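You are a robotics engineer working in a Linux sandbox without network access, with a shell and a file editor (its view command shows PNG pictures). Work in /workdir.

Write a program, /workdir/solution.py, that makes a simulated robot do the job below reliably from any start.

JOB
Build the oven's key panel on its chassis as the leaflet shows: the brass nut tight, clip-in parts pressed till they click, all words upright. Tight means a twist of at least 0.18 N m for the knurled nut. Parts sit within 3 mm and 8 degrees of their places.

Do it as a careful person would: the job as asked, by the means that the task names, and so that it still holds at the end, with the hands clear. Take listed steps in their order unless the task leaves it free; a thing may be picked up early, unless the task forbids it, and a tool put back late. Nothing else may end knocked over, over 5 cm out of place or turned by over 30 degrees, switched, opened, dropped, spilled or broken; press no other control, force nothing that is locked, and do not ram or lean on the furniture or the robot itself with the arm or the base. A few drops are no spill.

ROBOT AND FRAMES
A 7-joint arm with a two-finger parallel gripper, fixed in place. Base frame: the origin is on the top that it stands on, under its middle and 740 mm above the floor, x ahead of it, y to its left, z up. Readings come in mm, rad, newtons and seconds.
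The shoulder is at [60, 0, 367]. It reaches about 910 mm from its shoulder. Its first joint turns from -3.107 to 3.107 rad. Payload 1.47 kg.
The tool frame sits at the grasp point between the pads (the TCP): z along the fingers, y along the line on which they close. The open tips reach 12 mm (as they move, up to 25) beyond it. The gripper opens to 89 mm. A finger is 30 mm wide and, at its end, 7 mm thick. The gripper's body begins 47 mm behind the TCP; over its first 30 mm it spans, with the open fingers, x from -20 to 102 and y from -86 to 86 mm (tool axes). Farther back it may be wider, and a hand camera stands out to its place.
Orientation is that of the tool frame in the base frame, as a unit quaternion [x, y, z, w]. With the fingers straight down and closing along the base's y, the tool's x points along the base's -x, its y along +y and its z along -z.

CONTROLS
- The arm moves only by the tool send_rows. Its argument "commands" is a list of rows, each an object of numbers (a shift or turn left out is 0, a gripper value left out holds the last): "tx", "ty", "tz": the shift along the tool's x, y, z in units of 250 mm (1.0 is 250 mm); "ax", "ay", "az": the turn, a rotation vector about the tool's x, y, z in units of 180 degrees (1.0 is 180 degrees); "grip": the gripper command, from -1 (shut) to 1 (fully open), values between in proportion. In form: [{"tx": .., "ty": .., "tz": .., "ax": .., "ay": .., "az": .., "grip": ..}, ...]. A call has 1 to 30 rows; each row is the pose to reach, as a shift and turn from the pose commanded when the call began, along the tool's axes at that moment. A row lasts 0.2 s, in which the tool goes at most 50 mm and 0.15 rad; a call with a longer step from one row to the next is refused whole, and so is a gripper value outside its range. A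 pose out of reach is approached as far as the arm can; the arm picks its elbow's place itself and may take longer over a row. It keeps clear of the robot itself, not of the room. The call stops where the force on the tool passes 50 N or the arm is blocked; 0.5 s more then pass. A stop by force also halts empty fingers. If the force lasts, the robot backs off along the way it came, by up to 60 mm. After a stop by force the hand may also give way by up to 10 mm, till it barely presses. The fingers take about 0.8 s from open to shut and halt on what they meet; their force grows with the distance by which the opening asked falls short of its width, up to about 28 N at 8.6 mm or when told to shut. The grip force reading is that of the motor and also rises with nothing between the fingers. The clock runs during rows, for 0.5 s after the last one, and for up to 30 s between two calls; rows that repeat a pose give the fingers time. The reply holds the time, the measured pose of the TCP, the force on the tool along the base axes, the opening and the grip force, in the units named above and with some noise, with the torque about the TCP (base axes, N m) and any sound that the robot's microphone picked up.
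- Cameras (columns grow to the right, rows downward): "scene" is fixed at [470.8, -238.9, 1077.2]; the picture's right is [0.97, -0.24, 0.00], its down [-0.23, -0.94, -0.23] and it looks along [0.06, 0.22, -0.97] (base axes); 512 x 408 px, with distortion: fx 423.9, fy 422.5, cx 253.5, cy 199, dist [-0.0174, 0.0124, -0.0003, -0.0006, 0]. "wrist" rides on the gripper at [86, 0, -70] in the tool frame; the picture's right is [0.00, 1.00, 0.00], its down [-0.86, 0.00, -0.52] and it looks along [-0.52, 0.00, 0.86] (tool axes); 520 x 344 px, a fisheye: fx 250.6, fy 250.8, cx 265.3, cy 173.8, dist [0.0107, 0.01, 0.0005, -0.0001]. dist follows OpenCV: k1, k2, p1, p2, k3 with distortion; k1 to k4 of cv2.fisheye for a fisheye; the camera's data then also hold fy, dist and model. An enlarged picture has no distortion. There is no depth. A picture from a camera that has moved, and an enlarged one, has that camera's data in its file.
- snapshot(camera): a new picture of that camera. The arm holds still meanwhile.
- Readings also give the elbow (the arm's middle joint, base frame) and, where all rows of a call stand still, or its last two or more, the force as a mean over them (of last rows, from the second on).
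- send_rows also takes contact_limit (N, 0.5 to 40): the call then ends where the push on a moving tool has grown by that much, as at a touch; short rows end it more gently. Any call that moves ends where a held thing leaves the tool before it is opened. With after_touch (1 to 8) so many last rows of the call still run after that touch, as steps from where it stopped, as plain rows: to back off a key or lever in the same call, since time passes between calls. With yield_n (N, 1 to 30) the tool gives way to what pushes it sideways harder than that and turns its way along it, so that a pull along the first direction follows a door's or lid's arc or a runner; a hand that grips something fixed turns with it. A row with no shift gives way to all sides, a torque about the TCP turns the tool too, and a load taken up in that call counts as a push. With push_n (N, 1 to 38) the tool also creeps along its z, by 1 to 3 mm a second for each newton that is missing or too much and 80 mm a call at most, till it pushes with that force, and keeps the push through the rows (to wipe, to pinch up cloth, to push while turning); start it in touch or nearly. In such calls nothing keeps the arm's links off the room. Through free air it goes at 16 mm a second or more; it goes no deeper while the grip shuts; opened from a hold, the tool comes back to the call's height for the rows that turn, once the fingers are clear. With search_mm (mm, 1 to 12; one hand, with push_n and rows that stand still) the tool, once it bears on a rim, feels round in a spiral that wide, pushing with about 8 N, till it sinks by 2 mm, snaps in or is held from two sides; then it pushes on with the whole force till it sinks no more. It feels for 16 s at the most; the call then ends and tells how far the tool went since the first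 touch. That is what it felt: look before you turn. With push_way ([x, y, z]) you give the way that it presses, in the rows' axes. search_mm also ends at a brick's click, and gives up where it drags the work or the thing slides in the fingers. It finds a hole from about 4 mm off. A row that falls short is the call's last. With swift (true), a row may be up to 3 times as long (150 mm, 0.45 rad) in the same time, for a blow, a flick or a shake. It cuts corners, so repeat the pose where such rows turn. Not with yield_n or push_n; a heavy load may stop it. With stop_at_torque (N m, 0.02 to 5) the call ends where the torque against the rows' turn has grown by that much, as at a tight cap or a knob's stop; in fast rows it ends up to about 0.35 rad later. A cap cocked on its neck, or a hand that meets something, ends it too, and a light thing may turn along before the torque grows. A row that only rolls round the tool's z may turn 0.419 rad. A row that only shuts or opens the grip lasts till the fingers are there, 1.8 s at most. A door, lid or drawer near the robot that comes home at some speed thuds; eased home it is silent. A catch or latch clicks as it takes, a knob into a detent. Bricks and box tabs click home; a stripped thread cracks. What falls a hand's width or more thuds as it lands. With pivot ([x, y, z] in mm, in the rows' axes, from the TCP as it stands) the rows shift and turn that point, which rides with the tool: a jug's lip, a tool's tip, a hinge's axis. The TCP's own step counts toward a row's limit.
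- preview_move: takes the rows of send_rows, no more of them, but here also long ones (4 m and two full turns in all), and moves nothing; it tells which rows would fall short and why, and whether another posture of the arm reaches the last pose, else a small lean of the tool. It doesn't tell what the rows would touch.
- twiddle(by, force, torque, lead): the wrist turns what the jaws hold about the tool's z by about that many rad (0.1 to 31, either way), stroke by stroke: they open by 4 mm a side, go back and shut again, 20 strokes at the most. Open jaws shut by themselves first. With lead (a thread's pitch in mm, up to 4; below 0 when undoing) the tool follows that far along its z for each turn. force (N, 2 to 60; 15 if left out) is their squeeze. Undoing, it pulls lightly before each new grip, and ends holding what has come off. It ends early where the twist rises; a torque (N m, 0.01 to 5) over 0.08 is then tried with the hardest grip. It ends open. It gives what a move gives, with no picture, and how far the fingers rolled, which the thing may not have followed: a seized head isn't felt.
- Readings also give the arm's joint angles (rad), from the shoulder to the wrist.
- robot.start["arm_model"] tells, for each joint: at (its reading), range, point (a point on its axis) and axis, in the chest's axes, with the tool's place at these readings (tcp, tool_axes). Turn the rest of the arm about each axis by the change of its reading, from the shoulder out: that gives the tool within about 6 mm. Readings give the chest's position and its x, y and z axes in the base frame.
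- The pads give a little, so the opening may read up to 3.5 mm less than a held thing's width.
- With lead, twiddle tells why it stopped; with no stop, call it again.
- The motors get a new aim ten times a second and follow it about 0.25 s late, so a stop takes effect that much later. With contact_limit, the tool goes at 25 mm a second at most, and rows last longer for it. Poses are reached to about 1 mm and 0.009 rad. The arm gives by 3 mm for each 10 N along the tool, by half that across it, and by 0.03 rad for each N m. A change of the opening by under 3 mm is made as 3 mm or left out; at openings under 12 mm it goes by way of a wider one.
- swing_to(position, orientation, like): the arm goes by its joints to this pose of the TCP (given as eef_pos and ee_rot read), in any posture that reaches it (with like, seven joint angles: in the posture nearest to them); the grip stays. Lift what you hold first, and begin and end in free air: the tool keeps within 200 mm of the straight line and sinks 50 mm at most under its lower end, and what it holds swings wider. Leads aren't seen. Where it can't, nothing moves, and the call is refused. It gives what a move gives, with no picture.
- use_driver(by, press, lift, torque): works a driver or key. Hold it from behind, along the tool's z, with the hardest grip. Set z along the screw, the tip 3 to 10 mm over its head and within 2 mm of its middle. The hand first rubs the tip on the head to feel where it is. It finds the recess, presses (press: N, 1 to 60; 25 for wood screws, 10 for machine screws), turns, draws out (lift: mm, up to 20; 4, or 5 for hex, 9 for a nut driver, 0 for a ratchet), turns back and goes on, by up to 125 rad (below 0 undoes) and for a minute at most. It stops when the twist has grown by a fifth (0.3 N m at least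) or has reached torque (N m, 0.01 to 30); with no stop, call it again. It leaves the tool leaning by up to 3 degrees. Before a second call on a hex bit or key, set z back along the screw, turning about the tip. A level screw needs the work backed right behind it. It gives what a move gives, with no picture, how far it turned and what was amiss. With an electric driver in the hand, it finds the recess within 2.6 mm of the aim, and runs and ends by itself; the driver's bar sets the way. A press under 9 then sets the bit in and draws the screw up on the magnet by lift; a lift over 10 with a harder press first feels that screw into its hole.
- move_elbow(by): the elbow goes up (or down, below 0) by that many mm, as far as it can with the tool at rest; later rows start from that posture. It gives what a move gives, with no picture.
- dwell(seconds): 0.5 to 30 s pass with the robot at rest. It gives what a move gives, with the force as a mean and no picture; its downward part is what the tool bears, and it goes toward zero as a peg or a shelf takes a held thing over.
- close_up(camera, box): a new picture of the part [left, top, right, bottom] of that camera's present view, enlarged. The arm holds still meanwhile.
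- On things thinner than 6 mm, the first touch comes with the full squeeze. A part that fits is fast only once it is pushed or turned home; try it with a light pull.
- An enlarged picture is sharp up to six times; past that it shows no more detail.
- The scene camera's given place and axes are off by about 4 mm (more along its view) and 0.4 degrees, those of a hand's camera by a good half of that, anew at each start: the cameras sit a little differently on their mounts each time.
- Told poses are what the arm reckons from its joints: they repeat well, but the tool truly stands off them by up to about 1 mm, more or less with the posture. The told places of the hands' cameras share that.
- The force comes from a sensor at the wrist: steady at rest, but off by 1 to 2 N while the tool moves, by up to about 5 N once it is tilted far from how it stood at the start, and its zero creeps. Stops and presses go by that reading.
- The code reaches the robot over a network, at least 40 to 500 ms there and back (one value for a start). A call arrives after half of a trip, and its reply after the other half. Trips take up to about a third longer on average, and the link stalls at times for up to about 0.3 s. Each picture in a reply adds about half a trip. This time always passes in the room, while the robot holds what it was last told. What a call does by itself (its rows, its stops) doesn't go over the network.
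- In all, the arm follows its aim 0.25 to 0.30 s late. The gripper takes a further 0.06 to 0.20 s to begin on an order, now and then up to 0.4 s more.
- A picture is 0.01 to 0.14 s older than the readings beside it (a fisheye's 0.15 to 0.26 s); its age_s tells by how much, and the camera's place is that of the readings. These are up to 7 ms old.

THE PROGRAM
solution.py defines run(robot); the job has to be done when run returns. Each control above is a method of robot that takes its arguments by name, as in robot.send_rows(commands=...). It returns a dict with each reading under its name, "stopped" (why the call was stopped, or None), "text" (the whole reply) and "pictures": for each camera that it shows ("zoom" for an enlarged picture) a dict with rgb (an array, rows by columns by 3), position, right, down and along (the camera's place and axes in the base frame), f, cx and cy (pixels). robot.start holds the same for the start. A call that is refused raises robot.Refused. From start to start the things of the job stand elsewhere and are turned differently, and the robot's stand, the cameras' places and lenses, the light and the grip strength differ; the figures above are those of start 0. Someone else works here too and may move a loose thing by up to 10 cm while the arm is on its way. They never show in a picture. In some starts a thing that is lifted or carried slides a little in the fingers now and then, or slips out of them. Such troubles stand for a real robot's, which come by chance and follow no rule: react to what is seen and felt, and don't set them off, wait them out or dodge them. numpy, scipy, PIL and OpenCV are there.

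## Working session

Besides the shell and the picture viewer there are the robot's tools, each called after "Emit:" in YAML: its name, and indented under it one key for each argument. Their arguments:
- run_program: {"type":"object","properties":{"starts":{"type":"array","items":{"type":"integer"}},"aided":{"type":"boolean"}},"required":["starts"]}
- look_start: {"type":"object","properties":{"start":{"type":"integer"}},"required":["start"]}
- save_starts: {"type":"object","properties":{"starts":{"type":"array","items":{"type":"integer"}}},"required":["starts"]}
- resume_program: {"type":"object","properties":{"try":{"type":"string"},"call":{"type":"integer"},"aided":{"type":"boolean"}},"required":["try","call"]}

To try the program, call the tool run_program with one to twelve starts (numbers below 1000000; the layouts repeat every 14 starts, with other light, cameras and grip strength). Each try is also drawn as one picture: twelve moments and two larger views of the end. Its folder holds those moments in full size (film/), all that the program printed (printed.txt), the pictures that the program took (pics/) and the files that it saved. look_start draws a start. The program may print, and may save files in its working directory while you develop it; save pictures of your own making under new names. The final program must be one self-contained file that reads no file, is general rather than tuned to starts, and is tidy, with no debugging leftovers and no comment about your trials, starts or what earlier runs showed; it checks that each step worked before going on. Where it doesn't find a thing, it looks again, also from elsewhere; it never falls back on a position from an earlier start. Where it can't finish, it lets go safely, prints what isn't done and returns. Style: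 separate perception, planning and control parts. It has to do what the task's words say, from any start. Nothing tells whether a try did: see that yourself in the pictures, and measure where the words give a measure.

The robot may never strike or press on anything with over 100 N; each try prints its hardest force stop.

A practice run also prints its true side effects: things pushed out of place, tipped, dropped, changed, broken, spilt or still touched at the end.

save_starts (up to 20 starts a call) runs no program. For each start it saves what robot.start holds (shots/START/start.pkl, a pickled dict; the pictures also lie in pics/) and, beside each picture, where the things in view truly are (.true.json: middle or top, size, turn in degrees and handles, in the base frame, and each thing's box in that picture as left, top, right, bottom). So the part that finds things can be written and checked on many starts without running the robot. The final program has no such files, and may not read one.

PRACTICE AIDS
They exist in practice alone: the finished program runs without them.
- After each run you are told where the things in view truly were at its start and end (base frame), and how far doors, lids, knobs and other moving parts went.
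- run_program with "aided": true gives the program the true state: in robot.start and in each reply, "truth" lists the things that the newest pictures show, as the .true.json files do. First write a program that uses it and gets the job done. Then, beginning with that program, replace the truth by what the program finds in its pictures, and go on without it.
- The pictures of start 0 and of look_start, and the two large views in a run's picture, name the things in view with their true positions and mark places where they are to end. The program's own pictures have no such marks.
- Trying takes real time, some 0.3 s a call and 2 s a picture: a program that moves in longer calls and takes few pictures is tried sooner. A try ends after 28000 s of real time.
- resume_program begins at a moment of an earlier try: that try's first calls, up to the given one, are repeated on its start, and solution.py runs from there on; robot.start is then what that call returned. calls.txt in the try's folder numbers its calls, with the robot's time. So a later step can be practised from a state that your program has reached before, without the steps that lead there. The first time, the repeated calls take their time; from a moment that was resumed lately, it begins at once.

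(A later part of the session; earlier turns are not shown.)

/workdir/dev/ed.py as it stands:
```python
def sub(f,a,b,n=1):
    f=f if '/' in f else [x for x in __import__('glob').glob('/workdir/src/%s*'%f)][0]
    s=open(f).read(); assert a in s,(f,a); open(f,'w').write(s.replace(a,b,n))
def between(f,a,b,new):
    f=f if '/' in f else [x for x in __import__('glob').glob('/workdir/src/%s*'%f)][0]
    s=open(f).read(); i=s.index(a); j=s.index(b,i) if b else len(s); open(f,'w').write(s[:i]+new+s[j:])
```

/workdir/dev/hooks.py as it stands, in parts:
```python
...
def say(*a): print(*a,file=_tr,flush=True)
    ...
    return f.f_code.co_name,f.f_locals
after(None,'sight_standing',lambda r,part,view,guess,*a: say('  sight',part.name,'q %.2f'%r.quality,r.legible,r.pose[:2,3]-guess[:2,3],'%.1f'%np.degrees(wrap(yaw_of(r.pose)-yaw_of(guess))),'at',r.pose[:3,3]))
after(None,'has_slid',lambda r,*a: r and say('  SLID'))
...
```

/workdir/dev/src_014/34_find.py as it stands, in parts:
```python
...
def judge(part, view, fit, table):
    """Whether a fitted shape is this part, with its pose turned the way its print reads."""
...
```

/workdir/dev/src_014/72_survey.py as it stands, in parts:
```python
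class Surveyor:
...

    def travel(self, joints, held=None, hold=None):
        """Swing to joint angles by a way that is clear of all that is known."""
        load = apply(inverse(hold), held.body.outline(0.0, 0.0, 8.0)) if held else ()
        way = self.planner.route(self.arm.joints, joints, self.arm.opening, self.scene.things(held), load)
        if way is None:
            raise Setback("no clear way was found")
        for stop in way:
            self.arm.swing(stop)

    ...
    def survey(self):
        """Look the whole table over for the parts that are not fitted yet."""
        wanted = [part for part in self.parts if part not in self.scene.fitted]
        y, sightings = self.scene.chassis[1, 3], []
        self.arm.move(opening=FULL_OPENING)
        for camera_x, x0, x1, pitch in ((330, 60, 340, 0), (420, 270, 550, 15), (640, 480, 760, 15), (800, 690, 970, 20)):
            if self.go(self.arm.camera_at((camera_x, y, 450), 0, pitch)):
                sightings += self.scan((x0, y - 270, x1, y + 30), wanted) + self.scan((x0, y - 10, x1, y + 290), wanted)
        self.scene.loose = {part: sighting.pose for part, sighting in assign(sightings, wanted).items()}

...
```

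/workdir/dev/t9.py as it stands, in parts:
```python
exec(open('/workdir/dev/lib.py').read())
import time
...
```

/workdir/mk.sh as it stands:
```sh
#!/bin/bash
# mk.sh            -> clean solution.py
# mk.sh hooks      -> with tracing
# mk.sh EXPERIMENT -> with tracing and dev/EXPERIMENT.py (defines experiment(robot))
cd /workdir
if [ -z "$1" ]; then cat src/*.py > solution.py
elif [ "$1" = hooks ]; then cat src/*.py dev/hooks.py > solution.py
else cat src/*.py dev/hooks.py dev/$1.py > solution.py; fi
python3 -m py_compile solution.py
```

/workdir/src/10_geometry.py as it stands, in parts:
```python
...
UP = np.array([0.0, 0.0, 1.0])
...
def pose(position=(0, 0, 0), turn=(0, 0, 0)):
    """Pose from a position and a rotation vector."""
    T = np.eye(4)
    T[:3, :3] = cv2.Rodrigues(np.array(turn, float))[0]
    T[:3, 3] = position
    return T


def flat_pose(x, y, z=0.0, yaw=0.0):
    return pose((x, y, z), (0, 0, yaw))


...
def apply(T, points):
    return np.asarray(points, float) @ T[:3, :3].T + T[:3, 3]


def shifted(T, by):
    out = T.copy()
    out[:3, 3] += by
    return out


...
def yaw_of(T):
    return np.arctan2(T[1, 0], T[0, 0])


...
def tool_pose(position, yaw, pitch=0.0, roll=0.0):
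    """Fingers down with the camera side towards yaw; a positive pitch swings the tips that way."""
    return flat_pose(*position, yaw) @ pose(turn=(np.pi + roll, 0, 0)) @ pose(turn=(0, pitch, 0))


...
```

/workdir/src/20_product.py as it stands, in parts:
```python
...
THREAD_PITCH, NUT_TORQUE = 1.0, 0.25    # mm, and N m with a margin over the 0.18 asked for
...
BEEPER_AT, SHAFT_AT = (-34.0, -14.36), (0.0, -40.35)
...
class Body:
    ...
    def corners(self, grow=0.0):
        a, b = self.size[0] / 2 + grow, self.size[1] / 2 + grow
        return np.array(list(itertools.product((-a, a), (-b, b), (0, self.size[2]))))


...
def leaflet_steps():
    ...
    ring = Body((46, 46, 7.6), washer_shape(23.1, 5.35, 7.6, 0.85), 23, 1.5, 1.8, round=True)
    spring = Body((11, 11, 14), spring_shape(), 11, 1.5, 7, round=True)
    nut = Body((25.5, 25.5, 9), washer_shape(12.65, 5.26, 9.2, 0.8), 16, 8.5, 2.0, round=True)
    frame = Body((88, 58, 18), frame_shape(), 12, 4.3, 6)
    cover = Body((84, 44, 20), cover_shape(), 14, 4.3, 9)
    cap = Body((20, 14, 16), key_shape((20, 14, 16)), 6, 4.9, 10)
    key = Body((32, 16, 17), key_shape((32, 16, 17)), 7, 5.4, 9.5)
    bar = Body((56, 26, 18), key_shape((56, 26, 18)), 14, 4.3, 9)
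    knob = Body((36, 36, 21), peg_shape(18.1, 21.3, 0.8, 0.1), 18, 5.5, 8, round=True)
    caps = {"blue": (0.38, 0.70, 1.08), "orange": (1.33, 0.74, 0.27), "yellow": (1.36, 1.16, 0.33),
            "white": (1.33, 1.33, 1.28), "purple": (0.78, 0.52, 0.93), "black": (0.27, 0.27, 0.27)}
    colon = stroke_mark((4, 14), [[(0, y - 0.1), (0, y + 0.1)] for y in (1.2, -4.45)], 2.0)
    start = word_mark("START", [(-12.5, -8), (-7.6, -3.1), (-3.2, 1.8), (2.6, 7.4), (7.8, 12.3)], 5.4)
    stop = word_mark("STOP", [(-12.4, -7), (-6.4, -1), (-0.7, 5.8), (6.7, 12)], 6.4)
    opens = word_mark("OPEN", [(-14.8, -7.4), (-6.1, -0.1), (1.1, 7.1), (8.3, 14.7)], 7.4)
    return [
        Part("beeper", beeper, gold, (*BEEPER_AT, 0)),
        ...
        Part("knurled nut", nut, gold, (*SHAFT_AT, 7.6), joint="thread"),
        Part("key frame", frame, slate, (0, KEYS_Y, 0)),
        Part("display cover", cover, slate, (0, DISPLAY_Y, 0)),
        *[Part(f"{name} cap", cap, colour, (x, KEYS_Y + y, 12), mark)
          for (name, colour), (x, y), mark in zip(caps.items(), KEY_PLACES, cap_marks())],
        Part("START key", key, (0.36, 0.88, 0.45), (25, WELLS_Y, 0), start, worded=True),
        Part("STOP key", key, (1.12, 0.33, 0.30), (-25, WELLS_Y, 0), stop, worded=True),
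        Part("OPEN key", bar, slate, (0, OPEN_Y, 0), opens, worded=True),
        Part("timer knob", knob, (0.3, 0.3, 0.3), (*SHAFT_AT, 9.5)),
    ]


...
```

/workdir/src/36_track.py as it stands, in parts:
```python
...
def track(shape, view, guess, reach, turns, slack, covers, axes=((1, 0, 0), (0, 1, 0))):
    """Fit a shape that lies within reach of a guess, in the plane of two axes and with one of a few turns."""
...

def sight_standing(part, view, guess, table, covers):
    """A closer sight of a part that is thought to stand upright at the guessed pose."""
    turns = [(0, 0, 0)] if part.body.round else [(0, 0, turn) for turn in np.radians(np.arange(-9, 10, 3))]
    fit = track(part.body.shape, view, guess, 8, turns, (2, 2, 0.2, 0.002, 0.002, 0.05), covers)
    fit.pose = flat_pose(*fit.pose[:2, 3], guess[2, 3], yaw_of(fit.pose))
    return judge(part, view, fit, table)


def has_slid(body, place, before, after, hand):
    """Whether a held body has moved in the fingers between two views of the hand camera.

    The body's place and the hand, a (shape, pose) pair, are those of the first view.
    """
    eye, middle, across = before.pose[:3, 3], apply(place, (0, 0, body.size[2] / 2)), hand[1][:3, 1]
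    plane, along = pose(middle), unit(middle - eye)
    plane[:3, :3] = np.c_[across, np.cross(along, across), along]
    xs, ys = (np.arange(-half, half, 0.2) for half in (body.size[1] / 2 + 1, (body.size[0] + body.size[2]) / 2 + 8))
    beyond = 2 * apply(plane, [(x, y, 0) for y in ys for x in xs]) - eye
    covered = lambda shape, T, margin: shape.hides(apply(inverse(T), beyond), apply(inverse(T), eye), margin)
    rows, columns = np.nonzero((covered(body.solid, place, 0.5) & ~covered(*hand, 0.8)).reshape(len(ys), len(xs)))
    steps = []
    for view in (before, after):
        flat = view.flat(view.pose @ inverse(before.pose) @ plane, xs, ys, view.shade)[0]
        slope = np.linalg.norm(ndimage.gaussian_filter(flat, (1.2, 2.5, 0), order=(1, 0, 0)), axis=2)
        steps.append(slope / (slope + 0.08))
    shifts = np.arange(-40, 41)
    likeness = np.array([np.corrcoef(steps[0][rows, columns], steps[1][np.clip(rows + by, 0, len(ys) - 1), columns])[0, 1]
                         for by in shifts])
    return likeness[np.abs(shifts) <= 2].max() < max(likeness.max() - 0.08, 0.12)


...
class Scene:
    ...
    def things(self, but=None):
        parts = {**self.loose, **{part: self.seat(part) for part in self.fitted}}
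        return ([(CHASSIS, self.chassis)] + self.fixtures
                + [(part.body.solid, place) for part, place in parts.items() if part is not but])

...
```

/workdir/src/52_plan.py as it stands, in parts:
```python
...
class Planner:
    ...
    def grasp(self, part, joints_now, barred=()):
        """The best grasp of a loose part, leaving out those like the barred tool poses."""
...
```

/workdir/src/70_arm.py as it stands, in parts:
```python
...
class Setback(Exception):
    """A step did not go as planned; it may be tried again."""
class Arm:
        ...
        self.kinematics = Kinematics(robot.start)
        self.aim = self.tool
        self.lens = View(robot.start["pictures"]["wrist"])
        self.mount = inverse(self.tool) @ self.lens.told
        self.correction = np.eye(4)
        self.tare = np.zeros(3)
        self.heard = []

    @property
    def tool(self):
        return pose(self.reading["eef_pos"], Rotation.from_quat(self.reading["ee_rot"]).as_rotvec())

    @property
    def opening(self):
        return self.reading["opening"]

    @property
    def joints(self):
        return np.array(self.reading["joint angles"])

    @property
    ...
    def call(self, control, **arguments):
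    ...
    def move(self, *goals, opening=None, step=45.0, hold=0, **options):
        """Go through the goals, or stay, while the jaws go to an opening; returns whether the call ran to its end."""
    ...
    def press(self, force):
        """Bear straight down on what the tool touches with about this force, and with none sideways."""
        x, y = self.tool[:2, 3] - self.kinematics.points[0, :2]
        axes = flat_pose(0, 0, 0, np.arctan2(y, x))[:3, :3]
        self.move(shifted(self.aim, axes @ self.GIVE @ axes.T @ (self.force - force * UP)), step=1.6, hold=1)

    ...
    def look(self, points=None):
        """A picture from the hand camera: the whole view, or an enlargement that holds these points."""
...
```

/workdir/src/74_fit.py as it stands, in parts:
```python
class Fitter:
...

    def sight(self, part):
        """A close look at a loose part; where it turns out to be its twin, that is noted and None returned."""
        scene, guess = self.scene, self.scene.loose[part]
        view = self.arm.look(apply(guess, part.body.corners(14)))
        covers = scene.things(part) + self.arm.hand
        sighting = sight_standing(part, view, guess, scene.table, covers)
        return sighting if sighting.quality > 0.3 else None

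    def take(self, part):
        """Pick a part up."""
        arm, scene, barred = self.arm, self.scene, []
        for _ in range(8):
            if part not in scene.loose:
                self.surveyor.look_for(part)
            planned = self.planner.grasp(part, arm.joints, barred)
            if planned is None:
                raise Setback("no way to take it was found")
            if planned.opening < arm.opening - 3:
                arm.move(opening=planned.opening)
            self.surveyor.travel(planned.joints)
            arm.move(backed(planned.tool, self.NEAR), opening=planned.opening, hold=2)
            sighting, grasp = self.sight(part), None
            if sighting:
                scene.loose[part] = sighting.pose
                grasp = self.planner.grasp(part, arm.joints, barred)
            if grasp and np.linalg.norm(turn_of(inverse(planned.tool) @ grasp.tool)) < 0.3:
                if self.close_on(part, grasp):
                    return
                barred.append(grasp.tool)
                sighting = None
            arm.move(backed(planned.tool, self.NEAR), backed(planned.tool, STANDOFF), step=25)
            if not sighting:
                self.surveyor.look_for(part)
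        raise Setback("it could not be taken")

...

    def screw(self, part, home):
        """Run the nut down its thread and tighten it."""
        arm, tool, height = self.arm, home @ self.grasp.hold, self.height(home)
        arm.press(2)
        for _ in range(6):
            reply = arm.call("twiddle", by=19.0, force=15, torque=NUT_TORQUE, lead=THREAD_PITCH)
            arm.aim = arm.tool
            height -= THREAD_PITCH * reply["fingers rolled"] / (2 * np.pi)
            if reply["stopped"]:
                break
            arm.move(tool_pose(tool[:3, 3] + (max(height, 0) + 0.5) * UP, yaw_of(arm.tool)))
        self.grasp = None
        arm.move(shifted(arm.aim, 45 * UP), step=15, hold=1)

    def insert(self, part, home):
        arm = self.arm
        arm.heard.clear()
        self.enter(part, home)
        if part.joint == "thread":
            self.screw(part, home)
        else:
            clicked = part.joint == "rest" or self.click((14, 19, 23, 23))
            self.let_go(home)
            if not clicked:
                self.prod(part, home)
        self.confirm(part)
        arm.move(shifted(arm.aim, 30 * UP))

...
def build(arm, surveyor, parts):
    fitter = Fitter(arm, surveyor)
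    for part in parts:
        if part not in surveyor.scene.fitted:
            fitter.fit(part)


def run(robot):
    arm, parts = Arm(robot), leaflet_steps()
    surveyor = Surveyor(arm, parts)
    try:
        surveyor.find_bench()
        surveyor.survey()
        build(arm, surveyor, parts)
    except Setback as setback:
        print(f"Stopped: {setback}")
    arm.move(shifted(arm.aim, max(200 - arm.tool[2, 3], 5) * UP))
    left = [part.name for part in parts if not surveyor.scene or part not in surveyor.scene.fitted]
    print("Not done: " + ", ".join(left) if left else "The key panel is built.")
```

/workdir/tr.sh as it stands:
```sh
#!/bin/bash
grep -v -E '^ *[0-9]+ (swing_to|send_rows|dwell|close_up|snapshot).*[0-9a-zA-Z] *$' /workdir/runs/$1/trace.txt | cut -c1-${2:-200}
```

View /workdir/start0/pics/000_scene.png

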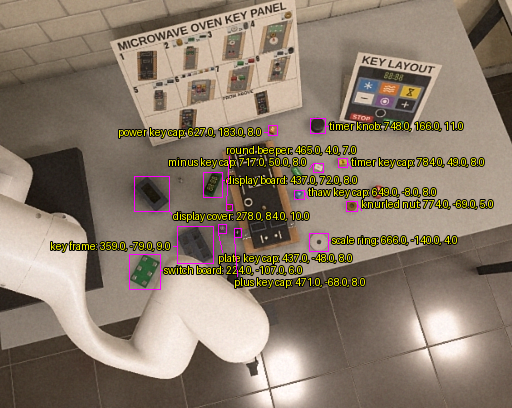

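```bash
cd /workdir && ./tr.sh 017_start28 220 | head -70; grep -h twiddle runs/017_start29/trace.txt | cut -c1-900; ls runs/017_start29
```

```text
corr [ 0.4  -2.05  2.24] [-0.07 -0.05 -0.05] chassis [550.35  13.7   24.  ] [ 0.13 -0.01 -0.08]
survey: missing []
== state 0 scale ring call 39
  sight scale ring q 0.58 True [-0.84 -1.09] -0.0 at [ 666.13 -139.13   -0.05]
grasp scale ring direct True cost 0.1 open 56 [-0.23  0.81  0.    1.54 -0.    0.79  0.3 ]
  base 0.82 0.28 [ 0.13 -0.01  0.1 ]
  >> touch [ 0.16  0.24 15.94] [-0.7  0.   0.5] []
  >> press 7 [-0.73  0.02 12.94] [ 2.7 -0.6  0.4] []
  >> press 7 [-0.87  0.15  9.74] [2.9 0.4 0.3] []
  >> press 7 [-0.79  0.19  7.94] [ 2.9 -0.7  0.7] []
  >> press 7 [-0.77 -0.05  5.34] [2.5 0.6 0.4] []
  >> press 7 [-0.79  0.19  2.24] [ 3.3 -0.3  0.8] []
  >> press 7 [-0.83  0.02  0.34] [ 3.7 -0.6  0.7] []
  >> press 1 [ 0.06  0.24 -0.06] [-0.9  0.3  0.8] []
  done 0.84 0.43 [0.21 0.32 0.41] [-0.05  0.12 -0.  ]
== state 1 knurled nut call 63
  sight knurled nut q 0.63 True [ 0.27 -0.62] -0.0 at [774.83 -68.58   0.01]
grasp knurled nut direct False cost 11.4 open 35.5 [-0.15  1.04  0.    1.14  0.23  0.85  2.06]
  >> touch [130.31 -39.88 -31.7 ] [-0.1 -0.1 -0.1] []
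  sight knurled nut q 0.52 True [1.33 0.06] -0.0 at [681.57 -66.42   0.  ]
grasp knurled nut direct True cost 0.0 open 35.5 [-0.11  0.81  0.    1.53 -0.    0.8  -0.37]
  base 0.62 0.16 [-0.17  0.04 -0.08]
  >> touch [-0.36 -0.62  6.29] [-0.3  0.1  0.3] []
  >> press 7 [-0.25 -0.67  6.29] [-0.5 -0.7  5.8] []
  >> press 2 [-0.25 -0.73  6.19] [ 0.7 -0.5  3.3] []
 90 twiddle   insert/screw t=199.7 p=[549.7, -27.2, 61.5] F=[-0.1, 0.1, -0.3] T=[-0.01, -0.02, 0.01] o=38.5 g=0 ['fingers rolled: 19.007', 'strokes: 7']
 92 twiddle   insert/screw t=262.3 p=[550.1, -27.3, 59.1] F=[-0.1, 0.1, -0.2] T=[-0.01, -0.02, 0.01] o=38.5 g=0 ['fingers rolled: 15.882', 'strokes: 6']
 94 twiddle   insert/screw t=287.7 p=[550.1, -27.0, 59.6] F=[0.2, 0.2, -0.1] T=[-0.02, 0.02, 0.0] o=38.5 g=0 STOP ['fingers rolled: 2.339', 'strokes: 3', 'stopped: the twist at the wrist rose to the torque asked for']
  done 0.52 0.57 [0.56 0.18 0.34] [ 0.02 -0.12 -0.  ]
== state 2 timer knob call 97
  sight timer knob q 0.64 True [-0.32 -1.13] 0.0 at [748.39 166.82  -0.02]
grasp timer knob direct True cost 0.1 open 46 [ 0.24  1.17  0.    0.85 -0.    1.12  2.07]
  base 0.56 0.25 [-0.11 -0.11  0.02]
  >> touch [-0.05 -0.22  4.87] [-0.4 -0.4  0.7] []
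  >> press 7 [-0.92 -0.32  2.27] [ 2.7 -0.4  0.8] []
  >> press 14 [-1.09 -0.42  0.16] [1.6 0.6 8.9] []
112 send_rows click/press t=314.3 p=[550.0, -27.4, 64.7] F=[0.7, -0.8, 15.4] T=[-0.06, -0.01, 0.0] o=36.6 g=28 ['heard: snap']
  >> press 19 [-0.6  -0.78 -0.94] [ 0.8 -0.8 15.8] ['snap']
  >> press 1 [-0.66 -0.78 -0.83] [2.1 1.4 2.6] ['snap']
  done 0.56 1.00 [ 0.77 -0.26 -0.32] [-0.07  0.23 -0.  ]
 85 twiddle   insert/screw t=221.5 p=[449.9, 72.7, 60.9] F=[-0.3, 0.1, -0.1] T=[-0.03, -0.05, -0.01] o=38.5 g=0 ['fingers rolled: 19.007', 'strokes: 7']
 87 twiddle   insert/screw t=283.2 p=[449.7, 72.6, 60.5] F=[0.0, 0.1, -0.1] T=[-0.03, -0.02, -0.01] o=38.5 g=0 ['fingers rolled: 15.708', 'strokes: 6']
 89 twiddle   insert/screw t=317.2 p=[449.6, 73.1, 59.9] F=[0.0, 0.1, 0.0] T=[-0.02, -0.01, -0.01] o=38.5 g=0 STOP ['fingers rolled: 3.194', 'strokes: 4', 'stopped: the twist at the wrist rose to the torque asked for']
calls.txt
film
film.png
log.pkl
pics
printed.txt
solution.py
state0.pkl
state1.pkl
state2.pkl
trace.txt
```

```bash
cd /workdir && cat > /tmp/e.py <<'EOF'
import sys; sys.path.insert(0,'/workdir/dev')
from ed import *
sub('20','(*SHAFT_AT, 9.5))','(*SHAFT_AT, 8.7))')
sub('20','18, 5.5, 8, round=True)','19, 6.3, 8, round=True)')
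between('36','def sight_standing','def has_slid','''def sight_standing(kin, view, guess, table, covers):
    """A closer sight of what stands upright at the guessed pose, which is one of a few parts of the same build."""
    body = kin[0].body
    turns = [(0, 0, 0)] if body.round else [(0, 0, turn) for turn in np.radians(np.arange(-9, 10, 3))]
    fit = track(body.shape, view, guess, 8, turns, (2, 2, 0.2, 0.002, 0.002, 0.05), covers)
    fit.pose = flat_pose(*fit.pose[:2, 3], guess[2, 3], yaw_of(fit.pose))
    return max((judge(part, view, fit, table) for part in kin), key=lambda sighting: sighting.quality)


''')
between('74','    def sight(self, part):','    def take(self','''    def sight(self, part):
        """A close look at a loose part; where it turns out to be another of its build, the two trade places."""
        scene, guess = self.scene, self.scene.loose[part]
        view = self.arm.look(apply(guess, part.body.corners(14)))
        kin = [part] + [other for other in self.surveyor.wanted if other.body is part.body and other is not part]
        sighting = sight_standing(kin, view, guess, scene.table, scene.things(part) + self.arm.hand)
        if sighting.quality < 0.3:
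            return None
        if sighting.part is part:
            return sighting
        scene.loose[part] = scene.loose.get(sighting.part, guess)
        scene.loose[sighting.part] = sighting.pose
        return None

''')
between('74','    def screw(self','    def insert(self','''    def screw(self, part, home):
        """Run the nut down its thread and tighten it."""
        arm, tool, start = self.arm, home @ self.grasp.hold, self.height(home)
        arm.press(2)
        turned, tight = 0.0, False
        for _ in range(6):
            reply = arm.call("twiddle", by=19.0, force=15, torque=NUT_TORQUE, lead=THREAD_PITCH)
            turned += reply["fingers rolled"]
            arm.aim, tight = arm.tool, "torque" in (reply["stopped"] or "")
            height = start - THREAD_PITCH * turned / (2 * np.pi)
            if tight:
                break
            arm.move(tool_pose(tool[:3, 3] + (max(height, 0) + 0.5) * UP, yaw_of(arm.tool)))
        if tight and height > 2.5:
            arm.call("twiddle", by=-min(turned + 7, 31), force=40, lead=-THREAD_PITCH)
            arm.aim = arm.tool
            raise Setback("it bound on the thread")
        self.grasp = None
        arm.move(shifted(arm.aim, 45 * UP), step=15, hold=1)
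        if not tight:
            raise Setback("it did not come tight")

''')
sub('72','''    def travel(self''','''    @property
    def wanted(self):
        return [part for part in self.parts if not self.scene or part not in self.scene.fitted]

    def travel(self''')
sub('72','''        wanted = [part for part in self.parts if part not in self.scene.fitted]
        y, sightings = self.scene.chassis[1, 3], []''','''        wanted, y, sightings = self.wanted, self.scene.chassis[1, 3], []''')
sub('74','''    left = [part.name for part in parts if not surveyor.scene or part not in surveyor.scene.fitted]
''','''    left = [part.name for part in surveyor.wanted]
''')
sub('/workdir/dev/hooks.py',"lambda r,part,view,guess,*a: say('  sight',part.name,","lambda r,kin,view,guess,*a: say('  sight',kin[0].name,'' if r.part is kin[0] else 'IS '+r.part.name,")
EOF
python3 /tmp/e.py && cat dev/t9.py && cat dev/e10.py
```

```text
exec(open('/workdir/dev/lib.py').read())
import time
NAMES={'scale ring':'scale ring','spring0':'left spring','spring1':'right spring','display board':'display board','display cover':'display cover','switch board':'switch board','key frame':'key frame','thaw key cap':'blue cap','power key cap':'orange cap','timer key cap':'yellow cap','minus key cap':'white cap','plate key cap':'purple cap','plus key cap':'black cap','round beeper':'beeper','knurled nut':'knurled nut','timer knob':'timer knob','stop key cap':'STOP key','start key cap':'START key'}
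start=pickle.load(open(glob.glob('/workdir/shots/*/start.pkl')[0],'rb')); K=Kinematics(start)
parts=leaflet_steps(); P={p.name:p for p in parts}; SC=pickle.load(open('/workdir/dev/scenes.pkl','rb'))
for d,(C,S) in list(SC.items())[1:]:
    if len(sys.argv)>1 and not re.search(sys.argv[1],d): continue
    A=load(d)[0]['all']; sc=Scene(C,None,[(ROBOT_STAND,np.eye(4))]+[(s[0],T) for s,T in zip(SHEETS,S)])
    for k,v in A.items(): sc.loose[P[NAMES[k]]]=flat_pose(*v['centre'][:2],0,np.radians(v['yaw']))
    pl=Planner(K,sc); j=K.solve(tool_pose((500,0,200),0))[0][0]; t=time.time(); msg=[]
    for p in parts:
        if p not in sc.loose: msg.append('-'+p.name); continue
        g=pl.grasp(p,j)
        if g is None: msg.append('NONE '+p.name)
        else:
            r=pl.route(j,g.joints,g.opening,sc.things())
            if r is None or len(r)>1: msg.append('route %s %s'%(p.name,None if r is None else len(r)))
            if g.widths[0]!=g.widths[1]: msg.append('askew %s'%np.array(g.widths))
            if abs(abs(g.joints[2])-.7)<1e-6: msg.append('elbow '+p.name)
            if g.cost>16 or g.direct and g.cost>6:
                s='%s[%s c%.0f p%.0f room %.1f]'%(p.name,'D' if g.direct else 'R',g.cost,np.degrees(np.arcsin(g.tool[2,0])),pl.hand_room(g.tool,g.opening,sc.things(p)))
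                if not g.direct and pl.rest_place(p,g) is None: s+=' NOREST'
                msg.append(s)
        del sc.loose[p]; sc.fitted[p]=sc.seat(p); j=K.solve(backed(sc.seat(p)@hold_on(p.body,0,0,0,p.body.tips),STANDOFF))[0][0]
    print(d[-7:],'%.0fs'%(time.time()-t),'; '.join(m for m in msg if m!='-OPEN key'))
def experiment(robot):
    arm,parts=Arm(robot),leaflet_steps(); P={p.name:p for p in parts}
    sv=Surveyor(arm,parts); sv.find_bench(); sv.survey()
    build(arm,sv,[P[n] for n in ('scale ring','knurled nut','timer knob')])
    arm.move(shifted(arm.aim,60*UP)); arm.look()
```

```bash
cd /workdir && ./mk.sh hooks
```

```text
(no output)
```

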